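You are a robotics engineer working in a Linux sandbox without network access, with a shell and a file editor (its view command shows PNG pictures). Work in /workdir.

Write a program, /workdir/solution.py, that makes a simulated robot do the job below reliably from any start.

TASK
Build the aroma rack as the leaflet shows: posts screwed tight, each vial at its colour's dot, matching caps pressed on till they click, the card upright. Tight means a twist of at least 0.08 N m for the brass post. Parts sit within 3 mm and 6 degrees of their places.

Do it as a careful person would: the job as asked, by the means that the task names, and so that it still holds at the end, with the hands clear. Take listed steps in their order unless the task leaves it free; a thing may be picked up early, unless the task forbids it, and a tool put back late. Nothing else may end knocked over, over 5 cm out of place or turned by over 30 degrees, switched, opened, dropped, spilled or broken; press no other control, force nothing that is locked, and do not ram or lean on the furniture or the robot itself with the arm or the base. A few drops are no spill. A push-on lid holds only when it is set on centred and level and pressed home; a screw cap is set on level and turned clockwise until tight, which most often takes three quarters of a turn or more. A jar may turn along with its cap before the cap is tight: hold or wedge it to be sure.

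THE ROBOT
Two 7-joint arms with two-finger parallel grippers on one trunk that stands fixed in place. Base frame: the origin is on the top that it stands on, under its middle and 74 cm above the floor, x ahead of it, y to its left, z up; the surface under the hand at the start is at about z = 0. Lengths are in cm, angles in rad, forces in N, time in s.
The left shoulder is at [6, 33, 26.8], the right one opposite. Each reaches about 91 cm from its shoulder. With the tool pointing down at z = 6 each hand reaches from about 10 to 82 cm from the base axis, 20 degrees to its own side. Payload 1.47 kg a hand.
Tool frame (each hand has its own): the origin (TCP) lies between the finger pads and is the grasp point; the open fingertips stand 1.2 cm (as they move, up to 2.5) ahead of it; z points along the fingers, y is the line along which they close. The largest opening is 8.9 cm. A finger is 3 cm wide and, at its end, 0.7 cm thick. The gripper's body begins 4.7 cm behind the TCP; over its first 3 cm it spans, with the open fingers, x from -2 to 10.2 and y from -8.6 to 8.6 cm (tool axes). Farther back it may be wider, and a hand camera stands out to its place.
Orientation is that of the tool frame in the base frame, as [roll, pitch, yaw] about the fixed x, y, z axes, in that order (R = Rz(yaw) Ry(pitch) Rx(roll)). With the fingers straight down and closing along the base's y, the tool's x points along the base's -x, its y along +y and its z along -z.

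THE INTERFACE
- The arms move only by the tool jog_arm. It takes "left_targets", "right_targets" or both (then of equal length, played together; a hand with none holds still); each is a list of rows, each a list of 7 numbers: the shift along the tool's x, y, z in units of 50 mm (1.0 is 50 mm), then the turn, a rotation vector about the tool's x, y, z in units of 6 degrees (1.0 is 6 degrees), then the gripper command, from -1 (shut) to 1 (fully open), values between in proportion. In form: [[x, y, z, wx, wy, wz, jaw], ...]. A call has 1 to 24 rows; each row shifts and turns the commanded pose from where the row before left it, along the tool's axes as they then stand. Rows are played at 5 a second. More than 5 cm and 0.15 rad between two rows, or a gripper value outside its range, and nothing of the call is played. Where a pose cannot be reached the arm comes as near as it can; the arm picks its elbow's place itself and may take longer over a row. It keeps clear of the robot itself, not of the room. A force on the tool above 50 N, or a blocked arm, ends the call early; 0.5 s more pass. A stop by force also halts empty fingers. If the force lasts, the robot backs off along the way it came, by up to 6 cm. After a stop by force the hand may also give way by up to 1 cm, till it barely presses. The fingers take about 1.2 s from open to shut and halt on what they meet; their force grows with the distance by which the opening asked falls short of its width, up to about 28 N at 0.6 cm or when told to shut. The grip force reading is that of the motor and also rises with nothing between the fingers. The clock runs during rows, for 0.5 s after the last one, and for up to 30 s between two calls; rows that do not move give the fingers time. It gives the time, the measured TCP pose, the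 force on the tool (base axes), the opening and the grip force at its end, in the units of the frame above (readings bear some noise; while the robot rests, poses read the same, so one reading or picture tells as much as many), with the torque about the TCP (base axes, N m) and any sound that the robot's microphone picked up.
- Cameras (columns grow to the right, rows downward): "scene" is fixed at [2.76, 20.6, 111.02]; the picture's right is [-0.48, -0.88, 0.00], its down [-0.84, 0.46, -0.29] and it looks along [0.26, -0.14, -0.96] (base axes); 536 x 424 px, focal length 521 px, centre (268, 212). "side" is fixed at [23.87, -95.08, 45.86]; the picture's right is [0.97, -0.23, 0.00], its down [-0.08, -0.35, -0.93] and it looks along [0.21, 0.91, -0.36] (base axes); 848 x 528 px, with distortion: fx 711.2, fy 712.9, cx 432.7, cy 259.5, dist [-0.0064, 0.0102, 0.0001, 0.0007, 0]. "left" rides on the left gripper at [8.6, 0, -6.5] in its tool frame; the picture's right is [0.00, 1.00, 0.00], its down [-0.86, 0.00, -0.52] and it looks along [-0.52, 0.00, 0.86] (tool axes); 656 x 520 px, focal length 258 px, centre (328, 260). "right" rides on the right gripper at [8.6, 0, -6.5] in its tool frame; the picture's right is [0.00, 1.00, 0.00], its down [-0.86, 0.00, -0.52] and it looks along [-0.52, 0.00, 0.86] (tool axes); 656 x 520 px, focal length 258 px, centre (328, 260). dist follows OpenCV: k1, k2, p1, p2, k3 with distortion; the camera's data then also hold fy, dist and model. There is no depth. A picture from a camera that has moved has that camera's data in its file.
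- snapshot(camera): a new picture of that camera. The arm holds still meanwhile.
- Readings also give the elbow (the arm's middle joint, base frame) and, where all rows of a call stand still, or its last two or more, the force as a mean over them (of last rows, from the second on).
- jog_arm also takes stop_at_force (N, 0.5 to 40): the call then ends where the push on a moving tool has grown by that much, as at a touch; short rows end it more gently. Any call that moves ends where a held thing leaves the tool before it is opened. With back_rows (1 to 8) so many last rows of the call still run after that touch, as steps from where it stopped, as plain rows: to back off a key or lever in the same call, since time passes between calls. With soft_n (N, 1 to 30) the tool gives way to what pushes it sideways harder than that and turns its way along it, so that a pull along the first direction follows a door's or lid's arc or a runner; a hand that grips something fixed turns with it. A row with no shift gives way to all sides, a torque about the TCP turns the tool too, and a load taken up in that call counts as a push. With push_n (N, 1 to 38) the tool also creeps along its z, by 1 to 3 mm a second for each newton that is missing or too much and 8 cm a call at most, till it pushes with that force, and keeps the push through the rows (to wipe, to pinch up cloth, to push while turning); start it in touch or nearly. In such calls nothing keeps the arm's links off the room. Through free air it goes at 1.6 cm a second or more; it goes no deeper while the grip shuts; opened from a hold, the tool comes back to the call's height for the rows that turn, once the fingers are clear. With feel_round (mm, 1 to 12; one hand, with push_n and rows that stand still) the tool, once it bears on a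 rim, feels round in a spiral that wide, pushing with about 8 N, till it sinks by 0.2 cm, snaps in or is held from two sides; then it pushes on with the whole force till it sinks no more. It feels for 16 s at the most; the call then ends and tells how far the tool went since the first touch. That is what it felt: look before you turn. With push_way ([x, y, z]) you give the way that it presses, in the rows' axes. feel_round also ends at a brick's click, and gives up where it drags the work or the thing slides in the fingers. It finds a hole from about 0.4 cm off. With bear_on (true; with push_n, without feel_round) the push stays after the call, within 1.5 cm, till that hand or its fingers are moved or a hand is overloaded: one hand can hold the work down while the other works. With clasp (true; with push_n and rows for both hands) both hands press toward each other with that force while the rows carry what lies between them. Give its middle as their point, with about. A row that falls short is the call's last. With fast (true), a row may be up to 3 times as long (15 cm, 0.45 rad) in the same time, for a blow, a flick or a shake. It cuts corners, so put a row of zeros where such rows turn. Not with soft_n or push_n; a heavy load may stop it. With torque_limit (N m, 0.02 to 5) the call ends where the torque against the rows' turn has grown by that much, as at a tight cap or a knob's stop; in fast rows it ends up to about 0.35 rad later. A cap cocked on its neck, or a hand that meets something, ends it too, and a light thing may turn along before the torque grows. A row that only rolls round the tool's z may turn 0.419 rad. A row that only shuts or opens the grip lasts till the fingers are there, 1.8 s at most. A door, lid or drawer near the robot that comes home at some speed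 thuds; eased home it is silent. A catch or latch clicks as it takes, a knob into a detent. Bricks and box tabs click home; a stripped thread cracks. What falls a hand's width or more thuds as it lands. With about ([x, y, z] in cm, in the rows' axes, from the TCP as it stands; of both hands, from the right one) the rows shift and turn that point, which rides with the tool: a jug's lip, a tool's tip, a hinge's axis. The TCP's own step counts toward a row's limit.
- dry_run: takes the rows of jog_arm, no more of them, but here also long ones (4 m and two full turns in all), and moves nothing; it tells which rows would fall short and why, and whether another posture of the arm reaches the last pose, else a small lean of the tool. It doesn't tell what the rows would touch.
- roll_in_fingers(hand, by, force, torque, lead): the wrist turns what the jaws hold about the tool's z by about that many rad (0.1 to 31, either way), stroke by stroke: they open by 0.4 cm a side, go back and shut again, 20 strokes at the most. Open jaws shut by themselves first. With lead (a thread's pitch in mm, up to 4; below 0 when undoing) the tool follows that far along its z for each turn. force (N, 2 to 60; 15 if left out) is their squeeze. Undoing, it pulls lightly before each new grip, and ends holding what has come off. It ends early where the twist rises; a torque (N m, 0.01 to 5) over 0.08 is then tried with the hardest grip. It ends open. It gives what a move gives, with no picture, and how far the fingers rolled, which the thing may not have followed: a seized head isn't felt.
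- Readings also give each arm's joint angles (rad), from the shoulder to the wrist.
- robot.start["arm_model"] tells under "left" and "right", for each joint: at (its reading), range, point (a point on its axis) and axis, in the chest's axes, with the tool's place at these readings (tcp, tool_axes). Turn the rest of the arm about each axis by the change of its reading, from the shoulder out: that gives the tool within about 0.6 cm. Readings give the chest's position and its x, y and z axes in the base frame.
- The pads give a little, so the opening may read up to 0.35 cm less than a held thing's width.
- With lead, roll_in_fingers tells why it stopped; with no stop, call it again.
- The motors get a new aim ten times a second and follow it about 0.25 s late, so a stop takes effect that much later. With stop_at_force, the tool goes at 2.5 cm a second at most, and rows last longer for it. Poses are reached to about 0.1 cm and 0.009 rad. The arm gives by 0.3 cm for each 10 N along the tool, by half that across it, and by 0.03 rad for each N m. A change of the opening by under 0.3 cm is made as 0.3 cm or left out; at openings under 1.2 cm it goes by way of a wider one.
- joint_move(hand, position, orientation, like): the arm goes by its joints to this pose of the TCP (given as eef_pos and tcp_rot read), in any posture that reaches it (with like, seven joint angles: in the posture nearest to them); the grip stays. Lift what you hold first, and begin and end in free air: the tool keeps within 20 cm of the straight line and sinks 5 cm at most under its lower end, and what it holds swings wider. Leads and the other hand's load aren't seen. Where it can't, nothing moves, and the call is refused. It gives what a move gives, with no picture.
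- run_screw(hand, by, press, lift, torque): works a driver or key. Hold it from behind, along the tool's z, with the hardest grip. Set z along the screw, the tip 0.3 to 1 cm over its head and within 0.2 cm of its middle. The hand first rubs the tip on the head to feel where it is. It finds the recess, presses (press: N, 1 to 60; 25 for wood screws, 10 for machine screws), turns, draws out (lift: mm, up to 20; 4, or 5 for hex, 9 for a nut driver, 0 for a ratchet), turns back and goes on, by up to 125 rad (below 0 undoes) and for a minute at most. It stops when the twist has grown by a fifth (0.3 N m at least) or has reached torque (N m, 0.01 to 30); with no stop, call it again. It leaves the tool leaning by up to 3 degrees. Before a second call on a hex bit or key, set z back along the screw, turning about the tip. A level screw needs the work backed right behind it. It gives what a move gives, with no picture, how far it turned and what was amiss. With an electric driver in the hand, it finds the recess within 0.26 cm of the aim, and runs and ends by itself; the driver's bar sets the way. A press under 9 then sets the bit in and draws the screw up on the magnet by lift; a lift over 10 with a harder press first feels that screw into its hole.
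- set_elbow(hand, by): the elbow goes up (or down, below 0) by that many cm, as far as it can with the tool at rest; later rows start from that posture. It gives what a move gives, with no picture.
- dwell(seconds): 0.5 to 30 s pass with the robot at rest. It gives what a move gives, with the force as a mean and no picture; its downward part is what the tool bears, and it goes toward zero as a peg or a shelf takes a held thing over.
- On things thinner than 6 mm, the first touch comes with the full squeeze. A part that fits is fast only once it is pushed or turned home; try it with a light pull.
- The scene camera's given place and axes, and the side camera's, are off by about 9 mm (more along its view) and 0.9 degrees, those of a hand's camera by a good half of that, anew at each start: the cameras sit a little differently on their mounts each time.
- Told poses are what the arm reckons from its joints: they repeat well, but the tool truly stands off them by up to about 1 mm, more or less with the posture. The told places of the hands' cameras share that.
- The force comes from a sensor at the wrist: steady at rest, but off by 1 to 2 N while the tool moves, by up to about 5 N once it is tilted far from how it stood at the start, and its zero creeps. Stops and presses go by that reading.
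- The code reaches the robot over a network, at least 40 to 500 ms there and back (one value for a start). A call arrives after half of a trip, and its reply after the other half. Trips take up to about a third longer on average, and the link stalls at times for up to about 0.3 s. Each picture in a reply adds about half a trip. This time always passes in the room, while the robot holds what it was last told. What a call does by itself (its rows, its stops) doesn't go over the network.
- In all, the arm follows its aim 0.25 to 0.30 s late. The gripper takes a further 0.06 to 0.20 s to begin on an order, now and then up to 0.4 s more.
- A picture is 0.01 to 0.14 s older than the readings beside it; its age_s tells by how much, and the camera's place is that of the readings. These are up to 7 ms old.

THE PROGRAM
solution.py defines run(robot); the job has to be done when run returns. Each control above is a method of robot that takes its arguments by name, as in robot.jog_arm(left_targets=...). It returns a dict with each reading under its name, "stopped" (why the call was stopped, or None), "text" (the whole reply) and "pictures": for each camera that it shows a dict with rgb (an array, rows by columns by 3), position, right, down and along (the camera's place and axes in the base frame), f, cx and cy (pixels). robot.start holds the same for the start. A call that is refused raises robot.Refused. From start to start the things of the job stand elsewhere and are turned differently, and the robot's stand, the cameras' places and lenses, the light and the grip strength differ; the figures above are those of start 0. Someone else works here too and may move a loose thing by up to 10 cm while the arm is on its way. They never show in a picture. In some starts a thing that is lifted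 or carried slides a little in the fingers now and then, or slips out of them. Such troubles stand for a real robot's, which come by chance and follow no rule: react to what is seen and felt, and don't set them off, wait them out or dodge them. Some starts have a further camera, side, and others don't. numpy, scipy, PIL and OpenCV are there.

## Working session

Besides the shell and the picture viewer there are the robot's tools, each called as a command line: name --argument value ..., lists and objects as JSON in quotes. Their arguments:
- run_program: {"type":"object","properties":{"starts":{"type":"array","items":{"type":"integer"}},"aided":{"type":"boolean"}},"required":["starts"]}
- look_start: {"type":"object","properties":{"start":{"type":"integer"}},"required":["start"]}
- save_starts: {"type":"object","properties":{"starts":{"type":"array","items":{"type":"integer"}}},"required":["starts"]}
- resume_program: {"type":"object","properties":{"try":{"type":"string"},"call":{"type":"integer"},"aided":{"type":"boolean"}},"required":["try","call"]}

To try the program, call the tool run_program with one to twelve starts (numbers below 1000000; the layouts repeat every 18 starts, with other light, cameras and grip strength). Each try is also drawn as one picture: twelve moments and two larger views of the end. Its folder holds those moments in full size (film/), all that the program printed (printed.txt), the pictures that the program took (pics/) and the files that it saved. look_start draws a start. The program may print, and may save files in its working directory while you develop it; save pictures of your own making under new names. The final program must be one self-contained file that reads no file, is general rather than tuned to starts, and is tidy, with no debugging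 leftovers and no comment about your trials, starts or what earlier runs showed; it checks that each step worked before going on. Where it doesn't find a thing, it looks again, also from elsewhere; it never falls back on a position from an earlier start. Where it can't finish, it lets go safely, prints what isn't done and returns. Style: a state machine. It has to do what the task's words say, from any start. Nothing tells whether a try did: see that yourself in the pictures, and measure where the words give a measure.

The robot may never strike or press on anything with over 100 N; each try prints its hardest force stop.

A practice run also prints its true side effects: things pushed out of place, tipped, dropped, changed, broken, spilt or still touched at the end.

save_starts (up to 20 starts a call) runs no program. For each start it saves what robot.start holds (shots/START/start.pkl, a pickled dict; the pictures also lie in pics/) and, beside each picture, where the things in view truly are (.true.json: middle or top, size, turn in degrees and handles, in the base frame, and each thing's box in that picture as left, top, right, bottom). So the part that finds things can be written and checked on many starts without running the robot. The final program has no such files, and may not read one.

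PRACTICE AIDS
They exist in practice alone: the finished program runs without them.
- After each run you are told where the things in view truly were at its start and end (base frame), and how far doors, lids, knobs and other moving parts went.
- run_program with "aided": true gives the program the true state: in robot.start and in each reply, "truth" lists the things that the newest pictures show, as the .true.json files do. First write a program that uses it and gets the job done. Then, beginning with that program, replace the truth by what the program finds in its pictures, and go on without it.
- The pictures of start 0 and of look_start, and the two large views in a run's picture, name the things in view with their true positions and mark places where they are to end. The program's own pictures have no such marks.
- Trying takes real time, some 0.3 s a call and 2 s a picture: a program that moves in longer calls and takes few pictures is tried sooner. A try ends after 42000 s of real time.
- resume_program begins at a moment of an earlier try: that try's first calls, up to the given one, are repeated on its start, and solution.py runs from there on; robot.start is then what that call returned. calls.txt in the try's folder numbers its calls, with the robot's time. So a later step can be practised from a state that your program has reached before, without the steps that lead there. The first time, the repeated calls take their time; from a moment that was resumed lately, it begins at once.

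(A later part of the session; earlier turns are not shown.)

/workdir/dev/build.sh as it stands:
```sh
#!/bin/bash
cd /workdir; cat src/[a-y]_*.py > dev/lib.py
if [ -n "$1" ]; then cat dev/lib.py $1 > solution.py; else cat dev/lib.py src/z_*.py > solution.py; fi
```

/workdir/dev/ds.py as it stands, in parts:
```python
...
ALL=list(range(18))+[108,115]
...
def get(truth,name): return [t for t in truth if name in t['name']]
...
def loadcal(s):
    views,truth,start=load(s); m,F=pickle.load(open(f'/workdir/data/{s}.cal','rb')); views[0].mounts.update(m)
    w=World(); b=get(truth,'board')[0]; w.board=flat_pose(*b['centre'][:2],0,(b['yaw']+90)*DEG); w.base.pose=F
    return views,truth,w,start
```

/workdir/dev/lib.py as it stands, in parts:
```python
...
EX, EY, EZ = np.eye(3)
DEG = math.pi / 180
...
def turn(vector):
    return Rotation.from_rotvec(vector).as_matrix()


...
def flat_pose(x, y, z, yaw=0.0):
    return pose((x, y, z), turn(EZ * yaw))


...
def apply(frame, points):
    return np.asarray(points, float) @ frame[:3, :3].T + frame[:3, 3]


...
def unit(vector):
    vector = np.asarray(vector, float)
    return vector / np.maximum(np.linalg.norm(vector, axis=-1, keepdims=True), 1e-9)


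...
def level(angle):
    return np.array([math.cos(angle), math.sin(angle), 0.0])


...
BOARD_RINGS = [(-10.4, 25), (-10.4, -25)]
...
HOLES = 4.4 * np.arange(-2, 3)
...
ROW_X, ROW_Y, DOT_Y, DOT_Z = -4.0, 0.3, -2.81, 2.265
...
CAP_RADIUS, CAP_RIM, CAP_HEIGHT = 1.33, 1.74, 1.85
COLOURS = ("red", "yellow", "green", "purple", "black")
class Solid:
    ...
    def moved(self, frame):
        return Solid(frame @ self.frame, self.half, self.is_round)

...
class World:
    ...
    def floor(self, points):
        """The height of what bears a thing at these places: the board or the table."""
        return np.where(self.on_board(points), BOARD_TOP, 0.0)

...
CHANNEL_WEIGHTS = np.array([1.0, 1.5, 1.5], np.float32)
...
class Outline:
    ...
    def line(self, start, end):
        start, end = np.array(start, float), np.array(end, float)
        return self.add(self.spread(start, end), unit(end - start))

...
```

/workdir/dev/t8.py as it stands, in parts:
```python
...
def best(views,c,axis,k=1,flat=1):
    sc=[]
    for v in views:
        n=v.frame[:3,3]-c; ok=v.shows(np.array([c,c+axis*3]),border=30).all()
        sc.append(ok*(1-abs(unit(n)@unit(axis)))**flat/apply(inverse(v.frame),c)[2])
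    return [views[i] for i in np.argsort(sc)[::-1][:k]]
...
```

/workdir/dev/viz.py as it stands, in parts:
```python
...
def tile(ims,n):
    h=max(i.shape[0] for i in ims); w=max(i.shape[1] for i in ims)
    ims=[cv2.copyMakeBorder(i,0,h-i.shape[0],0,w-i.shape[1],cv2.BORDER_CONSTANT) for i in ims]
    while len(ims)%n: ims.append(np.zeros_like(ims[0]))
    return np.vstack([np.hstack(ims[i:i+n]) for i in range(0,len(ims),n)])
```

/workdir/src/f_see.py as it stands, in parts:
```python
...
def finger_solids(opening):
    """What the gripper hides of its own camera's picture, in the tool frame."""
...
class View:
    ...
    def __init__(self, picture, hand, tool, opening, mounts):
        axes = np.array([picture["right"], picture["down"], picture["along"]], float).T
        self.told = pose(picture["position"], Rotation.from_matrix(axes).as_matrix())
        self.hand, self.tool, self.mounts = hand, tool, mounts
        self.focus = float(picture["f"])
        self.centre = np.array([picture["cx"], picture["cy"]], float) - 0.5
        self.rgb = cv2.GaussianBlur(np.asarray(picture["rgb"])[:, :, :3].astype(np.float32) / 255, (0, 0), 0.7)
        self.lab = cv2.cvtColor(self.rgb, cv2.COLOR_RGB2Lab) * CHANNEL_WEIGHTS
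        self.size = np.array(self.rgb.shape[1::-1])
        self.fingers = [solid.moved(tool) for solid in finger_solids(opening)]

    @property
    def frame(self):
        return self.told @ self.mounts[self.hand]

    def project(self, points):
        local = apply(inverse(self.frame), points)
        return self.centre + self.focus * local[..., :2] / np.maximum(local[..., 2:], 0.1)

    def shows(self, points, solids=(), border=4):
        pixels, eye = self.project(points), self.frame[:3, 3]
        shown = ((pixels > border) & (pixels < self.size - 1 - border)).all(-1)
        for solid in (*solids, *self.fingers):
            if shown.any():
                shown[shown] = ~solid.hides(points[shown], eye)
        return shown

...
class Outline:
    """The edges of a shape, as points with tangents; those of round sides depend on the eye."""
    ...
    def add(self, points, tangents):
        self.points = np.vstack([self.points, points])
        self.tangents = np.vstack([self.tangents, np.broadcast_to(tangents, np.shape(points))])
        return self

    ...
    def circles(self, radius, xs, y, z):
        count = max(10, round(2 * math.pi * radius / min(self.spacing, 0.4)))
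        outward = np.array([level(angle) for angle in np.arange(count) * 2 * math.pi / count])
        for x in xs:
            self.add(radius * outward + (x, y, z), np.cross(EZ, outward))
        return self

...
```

View /workdir/v/a.jpg

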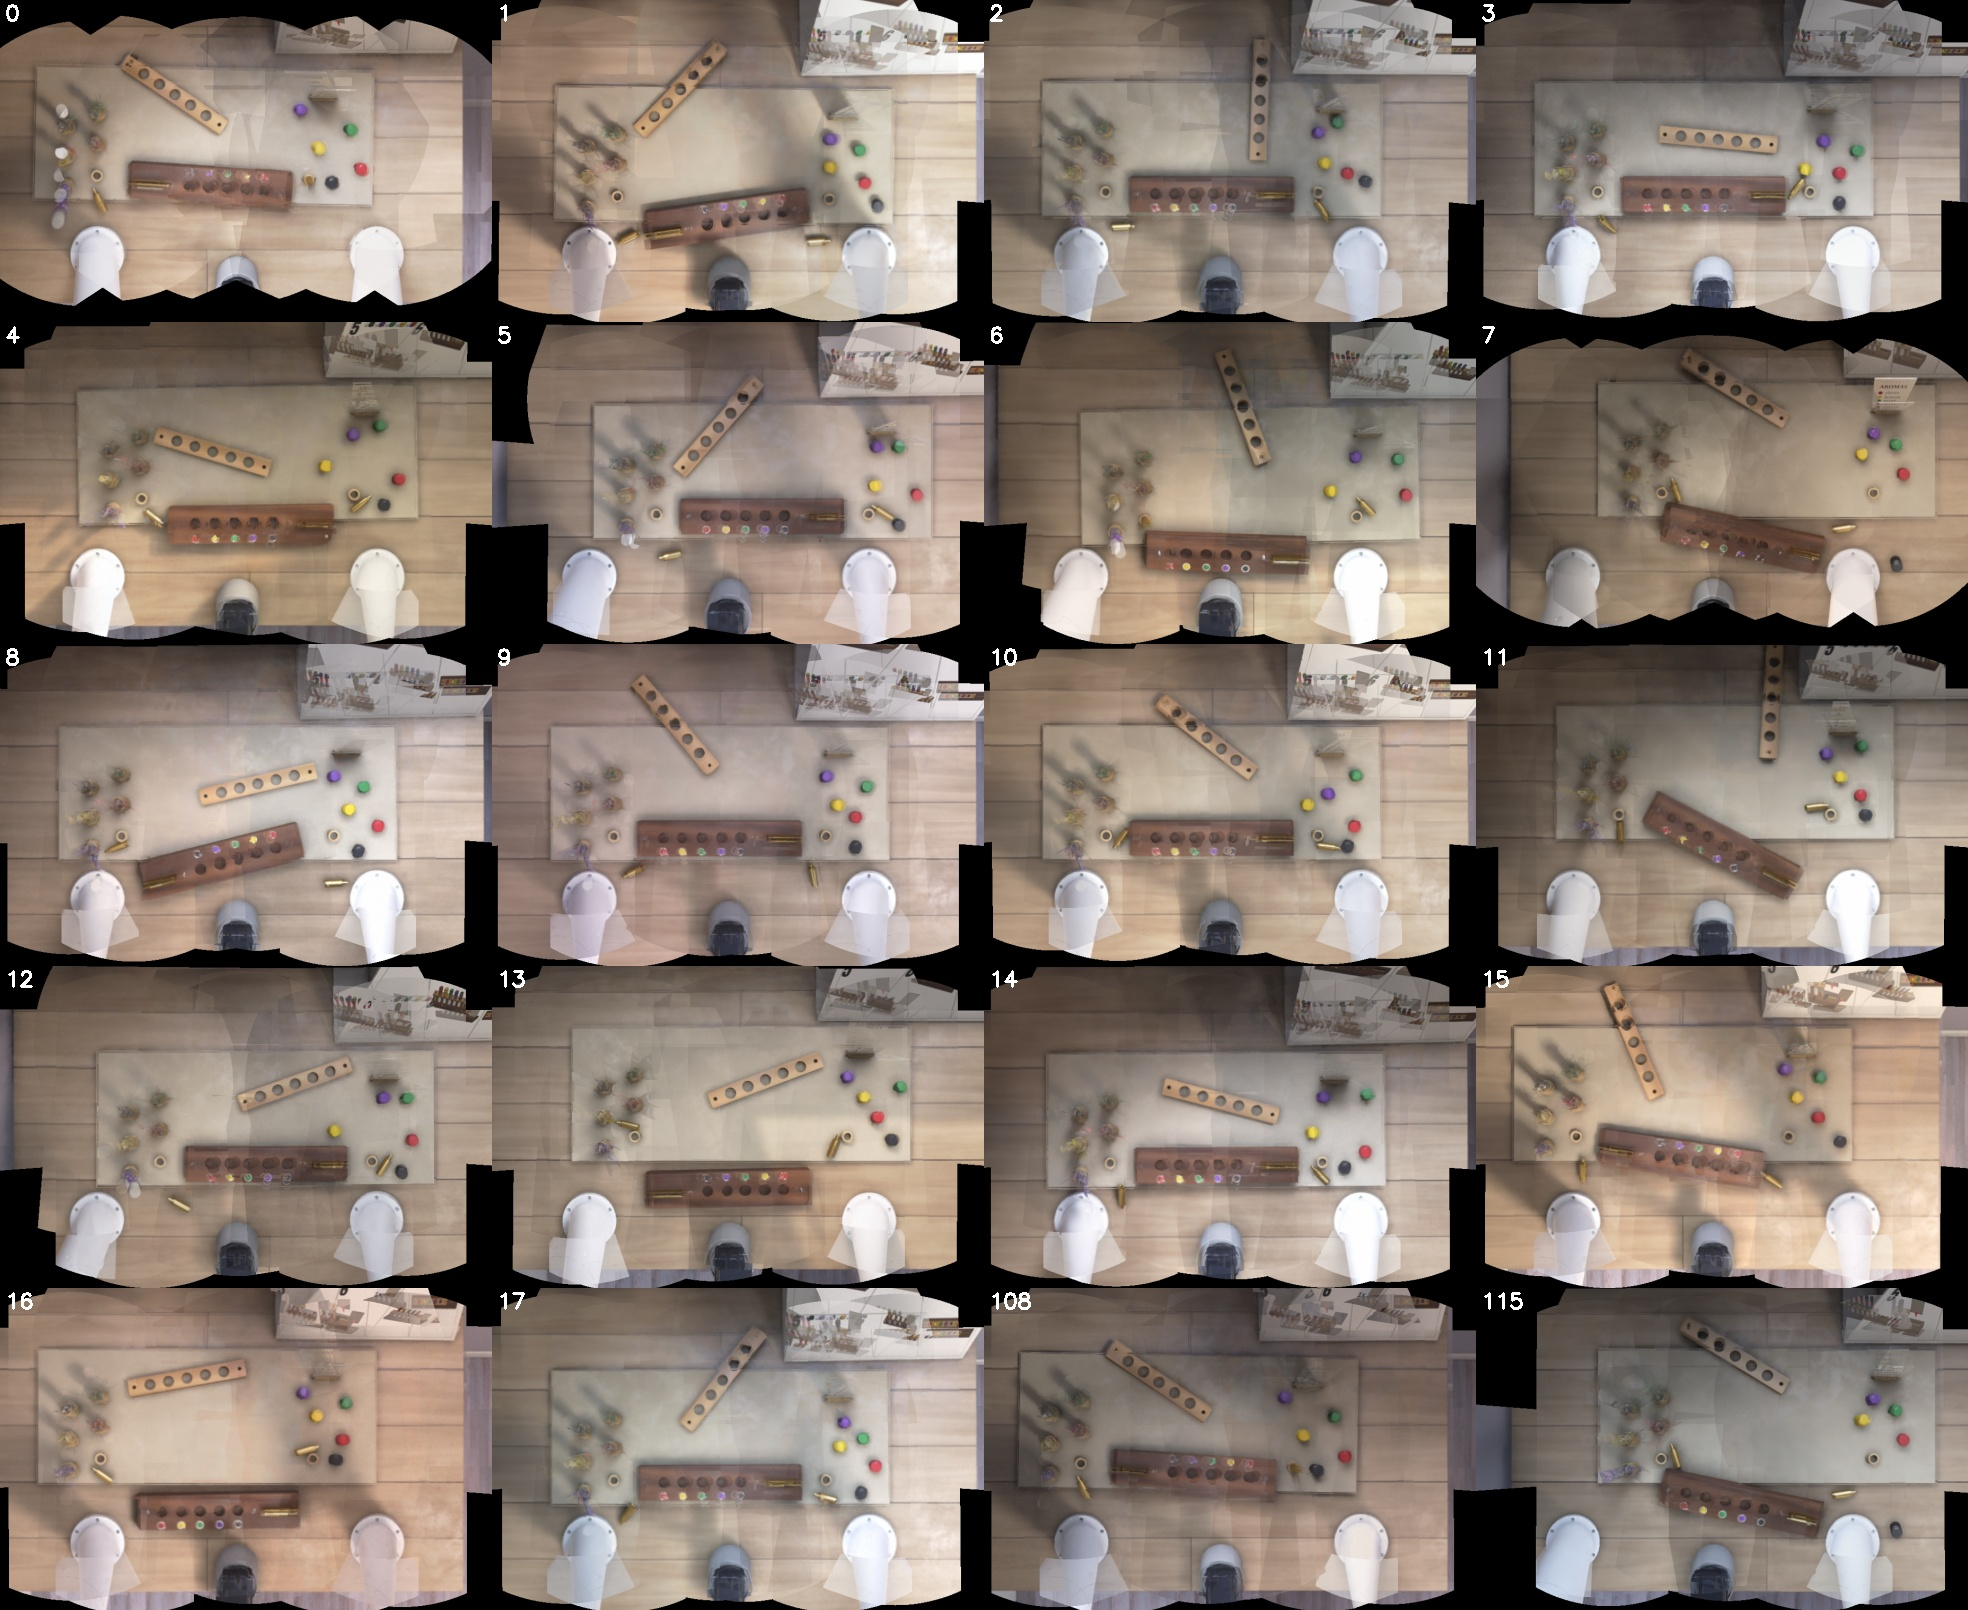

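```bash
cd /workdir && cat > src/g_find.py <<'EOF'


# ---------------------------------------------------------------------------------------------
# Finding the parts in pictures
# ---------------------------------------------------------------------------------------------

TABLE_LOW, TABLE_HIGH = np.array([-14.0, -64.0]), np.array([70.0, 64.0])
MOUNT_DOUBT = np.array([0.3, 0.3, 0.8, 0.01, 0.01, 0.01])
HUES = {"red": 25, "yellow": 92, "green": 148, "purple": -50}


class TopView:
    """A patch of the table as a grid, on which pictures are laid out as if seen from above."""

    def __init__(self, low=TABLE_LOW, high=TABLE_HIGH, step=0.15):
        self.low, self.step = np.maximum(low, TABLE_LOW), step
        axes = [np.arange(a, max(b, a + 1), step) for a, b in zip(self.low, np.minimum(high, TABLE_HIGH))]
        self.points = np.stack(np.meshgrid(*axes, [0.0], indexing="ij"), -1)[:, :, 0].astype(np.float32)

    def lay(self, view, image, height):
        """The image on the grid at that height, and how much each cell of it is worth."""
        points = self.points + np.multiply.outer(height, EZ)
        pixels = view.project(points)
        steepness = unit(view.frame[:3, 3] - points)[..., 2]
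        worth = view.read(view.clear, pixels / 8) * np.clip(5 * (steepness - 0.5), 0, 1)
        return view.read(image, pixels), (worth * ((pixels > 4) & (pixels < view.size - 5)).all(-1)).astype(np.float32)

    def edge_field(self, views, height):
        """The edges that the views agree on at that height, as doubled angles of their normals."""
        field, total = 0.0, 0.0
        for view in views:
            lab, worth = self.lay(view, view.lab, height)
            dx, dy = (cv2.Sobel(lab, -1, *order, scale=1 / 8) for order in ((0, 1), (1, 0)))
            xx, yy, xy = ((a * b).sum(-1) for a, b in ((dx, dx), (dy, dy), (dx, dy)))
            field = field + np.dstack([xx - yy, 2 * xy]) * (worth / (xx + yy + 1.5 ** 2))[..., None]
            total = total + worth
        return field / np.maximum(total, min(len(views), 1.5))[..., None]

    def match(self, field, outline, yaw=0.0):
        """For each cell, how well the edges follow a flat outline that is centred on it."""
        cells = np.round((outline.points @ turn(EZ * yaw).T)[:, :2] / self.step).astype(int)
        angles = 2 * (np.arctan2(outline.tangents[:, 1], outline.tangents[:, 0]) + yaw)
        half = np.abs(cells).max(0)
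        result = 0.0
        for channel, weights in enumerate((np.cos(angles), np.sin(angles))):
            kernel = np.zeros(2 * half + 1, np.float32)
            np.add.at(kernel, tuple((cells + half).T), -weights / len(cells))
            result = result + cv2.filter2D(field[..., channel], -1, kernel, borderType=cv2.BORDER_CONSTANT)
        return result

    def rings(self, field, radius):
        return self.match(field, Outline([], 0.1).circles(radius, [0], 0, 0))

    def peaks(self, scores, count, apart=1.2, least=0.0):
        size = 2 * round(apart / self.step) + 1
        tops = (scores >= cv2.dilate(scores, np.ones((size, size), np.uint8))) & (scores > least)
        return self.points[tops][np.argsort(-scores[tops])[:count]].astype(float)

    def read(self, scores, points):
        cells = ((points[..., :2] - self.low) / self.step)[..., ::-1].astype(np.float32)
        return cv2.remap(scores, cells, None, cv2.INTER_LINEAR)

    def rows(self, combs, count, yaws):
        """Poses at which rows of five circles, given as (ring scores, sideways offset), fit best."""
        middles = self.peaks(combs[0][0], 60)
        if not len(middles):
            return []
        along = np.array([level(yaw) for yaw in yaws])
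        scores = np.mean([np.sqrt(np.maximum(self.read(cv2.dilate(rings, None), middles[:, None] + x * along
                                                       + y * np.cross(EZ, along)), 0))
                          for rings, y in combs for x in HOLES], 0)
        return [(scores[index].max(), flat_pose(*middles[index], yaws[scores[index].argmax()]))
                for index in np.argsort(-scores.max(1))[:count]]

    def brassiness(self, views, height):
        """How much less blue than its surroundings each cell is, in the middle one of the views."""
        layers = []
        for view in views:
            layer, worth = self.lay(view, view.warmth, height)
            small = np.clip(layer[::4, ::4] * 100 + 60, 0, 255).astype(np.uint8)
            around = cv2.resize(cv2.medianBlur(small, 13), layer.shape[::-1]).astype(np.float32)
            layers.append(np.where(worth > 0.5, layer - (around - 60) / 100, np.inf))
        layers = np.sort(layers, 0)
        count = np.isfinite(layers).sum(0, keepdims=True)
        middle = sum(np.take_along_axis(layers, np.maximum(index, 0), 0) for index in ((count - 1) // 2, count // 2))
        return np.where(count > 0, middle / 2, 0)[0].astype(np.float32)
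EOF
python - <<'EOF'
p='src/f_see.py'; s=open(p).read()
s=s.replace('''        self.fingers = [solid.moved(tool) for solid in finger_solids(opening)]
''','''        self.fingers = [solid.moved(tool) for solid in finger_solids(opening)]
        self.warmth = np.log((self.rgb[..., 0] + self.rgb[..., 1] + 0.06) / (2 * self.rgb[..., 2] + 0.06))
        pixels = np.mgrid[:self.size[0]:8, :self.size[1]:8].T
        rays = np.dstack([(pixels - self.centre) / self.focus, np.ones(pixels.shape[:2])])
        clear = self.shows(apply(self.frame, 40 * rays.reshape(-1, 3)), border=-1).reshape(pixels.shape[:2])
        self.clear = cv2.erode(clear.astype(np.float32), None)
''')
s=s.replace("count = max(10, round(2 * math.pi * radius / min(self.spacing, 0.4)))","count = max(10, round(2 * math.pi * radius / min(self.spacing, 0.45)))")
open(p,'w').write(s)
EOF
dev/build.sh dev/p4.py; cat > dev/t11.py <<'EOF'
from ds import *
rows=[]
for s in ALL:
    views,truth,w,_=loadcal(s); views=[v for v in views if v.tag=='survey']
    t0=time.time(); top=TopView((-10,-55),(50,50))
    b=top.brassiness(views,w.floor(top.points)+0.8); t1=time.time()
    f=top.edge_field(views,w.floor(top.points)+1.75); r=top.rings(f,CAP_RADIUS); t2=time.time()
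    im=np.dstack([np.clip(r*400,0,255),np.clip(b*350,0,255),np.clip(b*350,0,255)]).astype(np.uint8)
    rows.append(cv2.resize(im[::-1,::-1],None,fx=0.7,fy=0.7,interpolation=cv2.INTER_AREA))
    cv2.putText(rows[-1],str(s),(5,20),0,0.7,(255,255,255),2)
print(t1-t0,t2-t1)
cv2.imwrite('/workdir/v/a.jpg',tile(rows,4))
EOF
cd dev; python t11.py
```

```text
0.3612232208251953 0.5408768653869629
```

View /workdir/v/a.jpg

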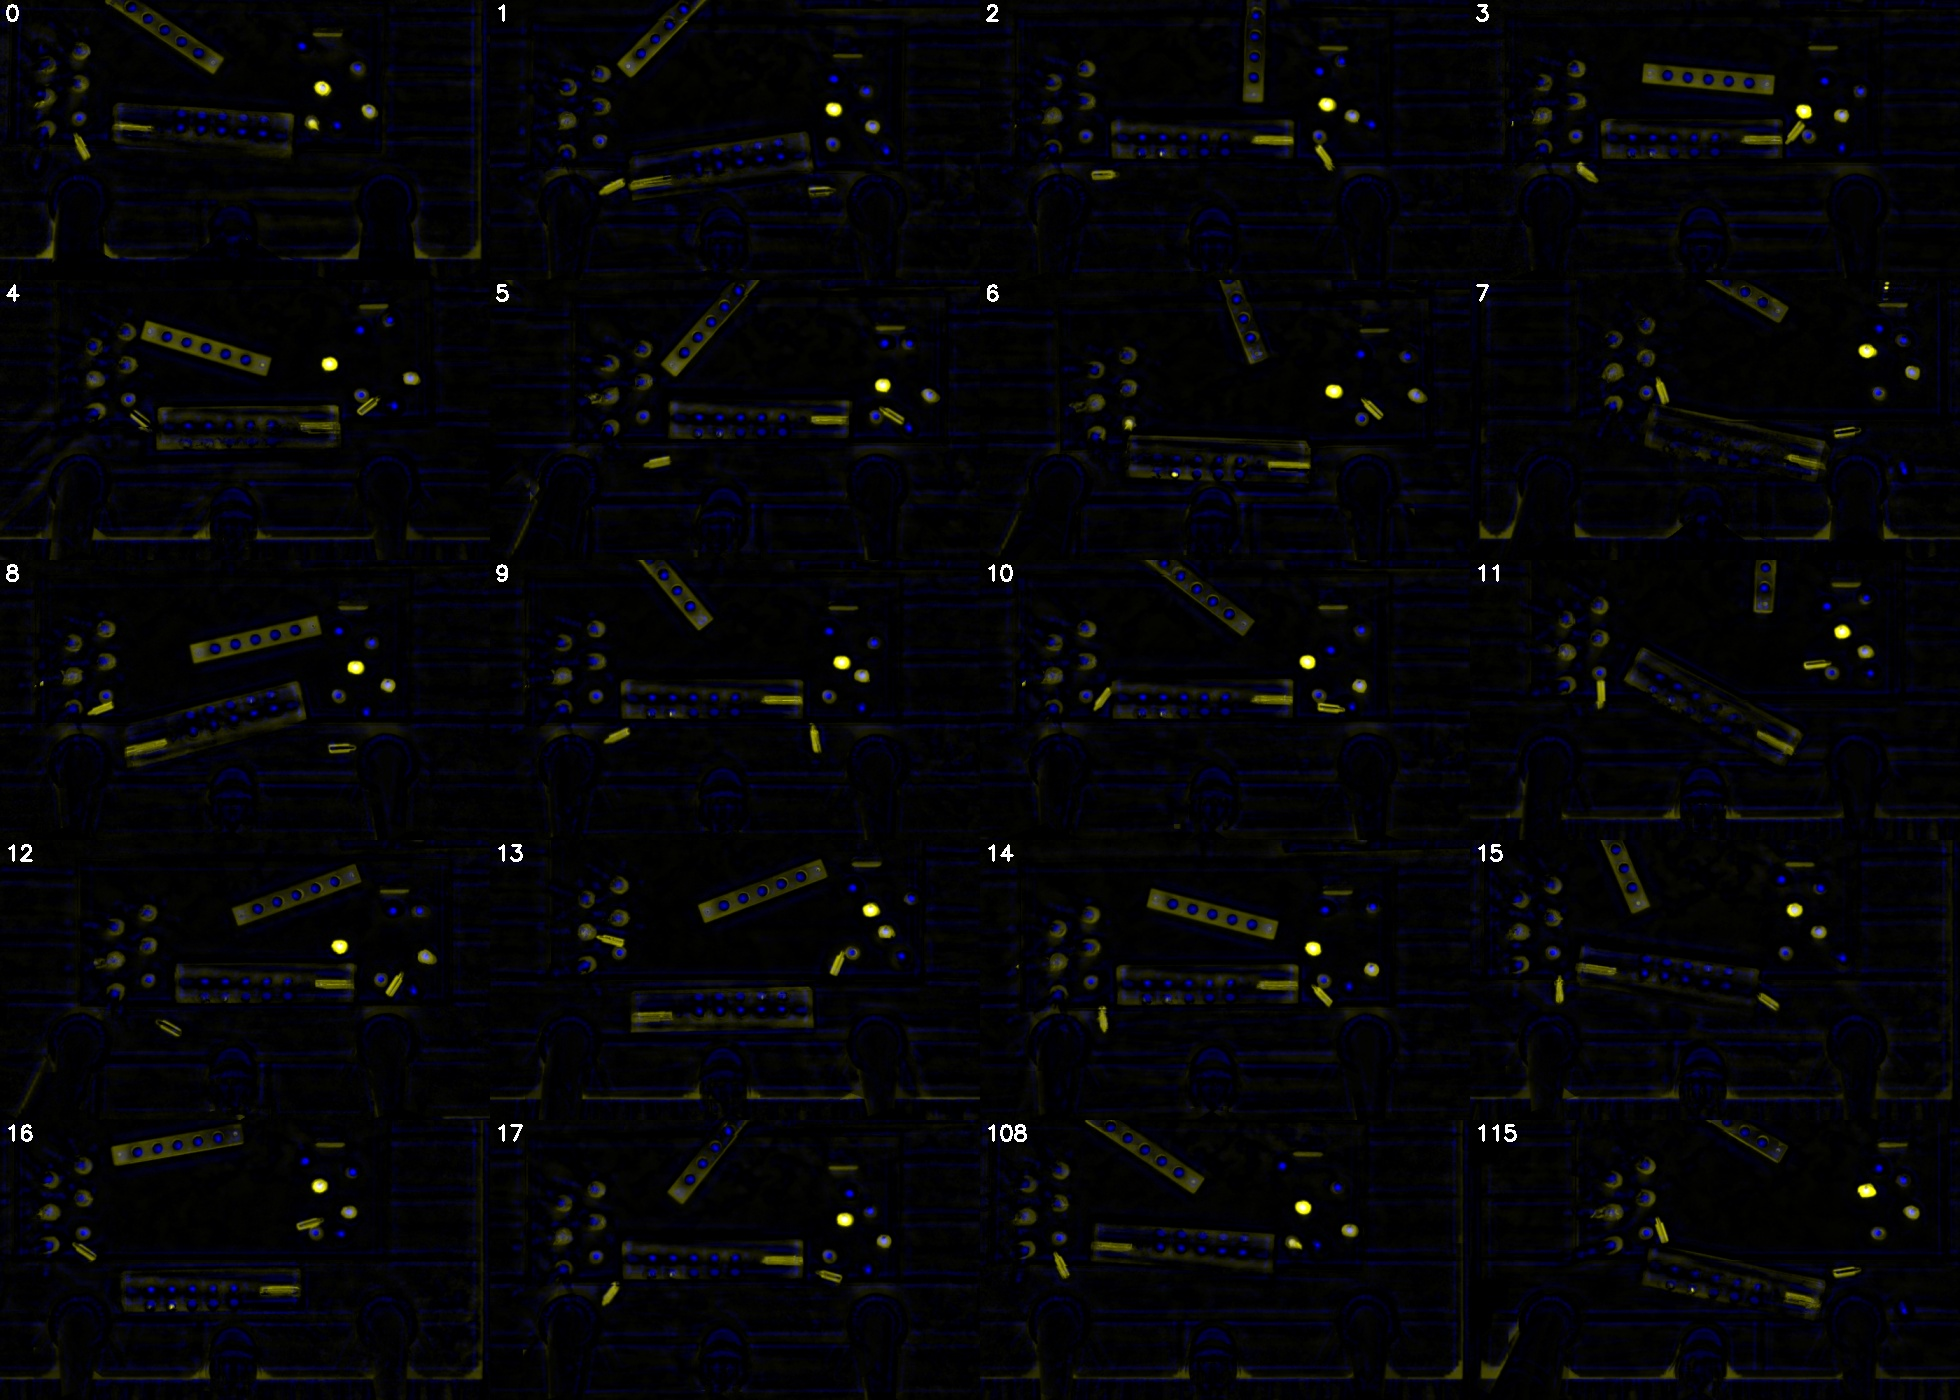

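```bash
cd /workdir && cat > dev/t12.py <<'EOF'
from ds import *
names=dict(zip(COLOURS,('cherry','lemon','mint','violet','pepper')))
def lab(views,F,pts,nrm,hiders=()):
    out=[]
    for v in views:
        P=apply(F,pts); N=nrm@F[:3,:3].T
        ok=v.shows(P,hiders)&((unit(v.frame[:3,3]-P)*N).sum(1)>0.35)
        if ok.sum()>=4: out.append(np.median(v.read(v.lab,v.project(P[ok])[None])[0],0)/CHANNEL_WEIGHTS)
    return np.array(out)
ring=np.array([level(a) for a in np.arange(12)*30*DEG])
img=np.full((700,2100,3),255,np.uint8)
col=dict(red=(0,0,255),yellow=(0,190,220),green=(0,160,0),purple=(200,0,160),black=(0,0,0),ring=(255,180,0),post=(0,110,160),stop=(160,160,160))
def plot(k,c,L):
    for l in L: cv2.circle(img,(int(k*700+300+l[1]*5),int(420-l[2]*5)),1,col[c],-1)
    m=np.median(L,0); cv2.circle(img,(int(k*700+300+m[1]*5),int(420-m[2]*5)),5,col[c],1)
St={}
for s in ALL:
    views,truth,w,_=loadcal(s)
    for i,c in enumerate(COLOURS):
        t=get(truth,c+' vial cap')[0]; F=flat_pose(*t['centre'][:2],t['foot_top_z'][0])
        L=lab(views,F,np.vstack([ring*0.7+1.85*EZ,ring*1.33+EZ*0.9]),np.vstack([ring*0+EZ,ring]))
        if len(L): plot(0,c,L); St.setdefault('cap'+c,[]).append(np.median(L,0))
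        t=get(truth,names[c])[0]; F=flat_pose(*t['centre'][:2],0.9)
        L=lab(views,F,np.vstack([ring*1.21+z*EZ for z in (6.6,6.9,7.9,8.2)]),np.vstack([ring]*4)); plot(1,c,L); St.setdefault('band'+c,[]).append(np.median(L,0))
        L=lab(views,F,ring*0.5+9.7*EZ,ring*0+EZ); plot(1,'stop',L); St.setdefault('stop',[]).append(np.median(L,0))
        L=lab(views,w.base.pose,ring*0.35+(ROW_X+HOLES[i],DOT_Y,DOT_Z),ring*0+EZ); plot(2,c,L); St.setdefault('dot'+c,[]).append(np.median(L,0))
    for x,y in BOARD_RINGS:
        L=lab(views,w.board@flat_pose(x,y,0.9),np.vstack([ring*0.7+1.85*EZ,ring*1.33+EZ*0.9]),np.vstack([ring*0+EZ,ring])); plot(0,'ring',L);St.setdefault('ring',[]).append(np.median(L,0))
for k in range(3): cv2.line(img,(k*700,420),(k*700+690,420),(200,200,200)); cv2.line(img,(k*700+300,0),(k*700+300,700),(200,200,200))
for k,v in sorted(St.items()): print(k,np.min(v,0).round(),np.median(v,0).round(),np.max(v,0).round())
cv2.imwrite('/workdir/v/a.png',cv2.resize(img,None,fx=0.75,fy=0.75,interpolation=cv2.INTER_AREA))
EOF
cd dev; python t12.py
```

```text
bandblack [14.  0. -2.] [22.  1.  1.] [28.  3.  3.]
bandgreen [ 29. -22.  11.] [ 38. -18.  14.] [ 48. -13.  19.]
bandpurple [ 25.  20. -40.] [ 35.  27. -29.] [ 47.  36. -21.]
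bandred [23. 28. 13.] [33. 35. 18.] [40. 46. 28.]
bandyellow [41. -4. 38.] [63.  2. 52.] [76.  4. 64.]
capblack [23. -0. -6.] [31.  1. -3.] [68.  3.  1.]
capgreen [ 42. -34.   2.] [ 54. -24.  15.] [ 70. -12.  23.]
cappurple [ 30.  16. -46.] [ 42.  26. -31.] [ 52.  34. -18.]
capred [39. 41. 12.] [46. 48. 20.] [54. 58. 27.]
capyellow [ 65. -10.  45.] [80. -5. 59.] [93.  5. 67.]
dotblack [28.  0. -7.] [37.  1. -4.] [45.  3.  2.]
dotgreen [ 50. -34.  14.] [ 61. -29.  18.] [ 71. -25.  28.]
dotpurple [ 38.  25. -44.] [ 51.  32. -39.] [ 59.  35. -25.]
dotred [37. 32. 11.] [47. 42. 16.] [58. 51. 27.]
dotyellow [71. -9. 37.] [83. -6. 55.] [92.  1. 60.]
ring [35.  0.  7.] [60.  3. 13.] [79.  7. 27.]
stop [52. -1. -7.] [90.  1. -0.] [98.  5.  6.]
```

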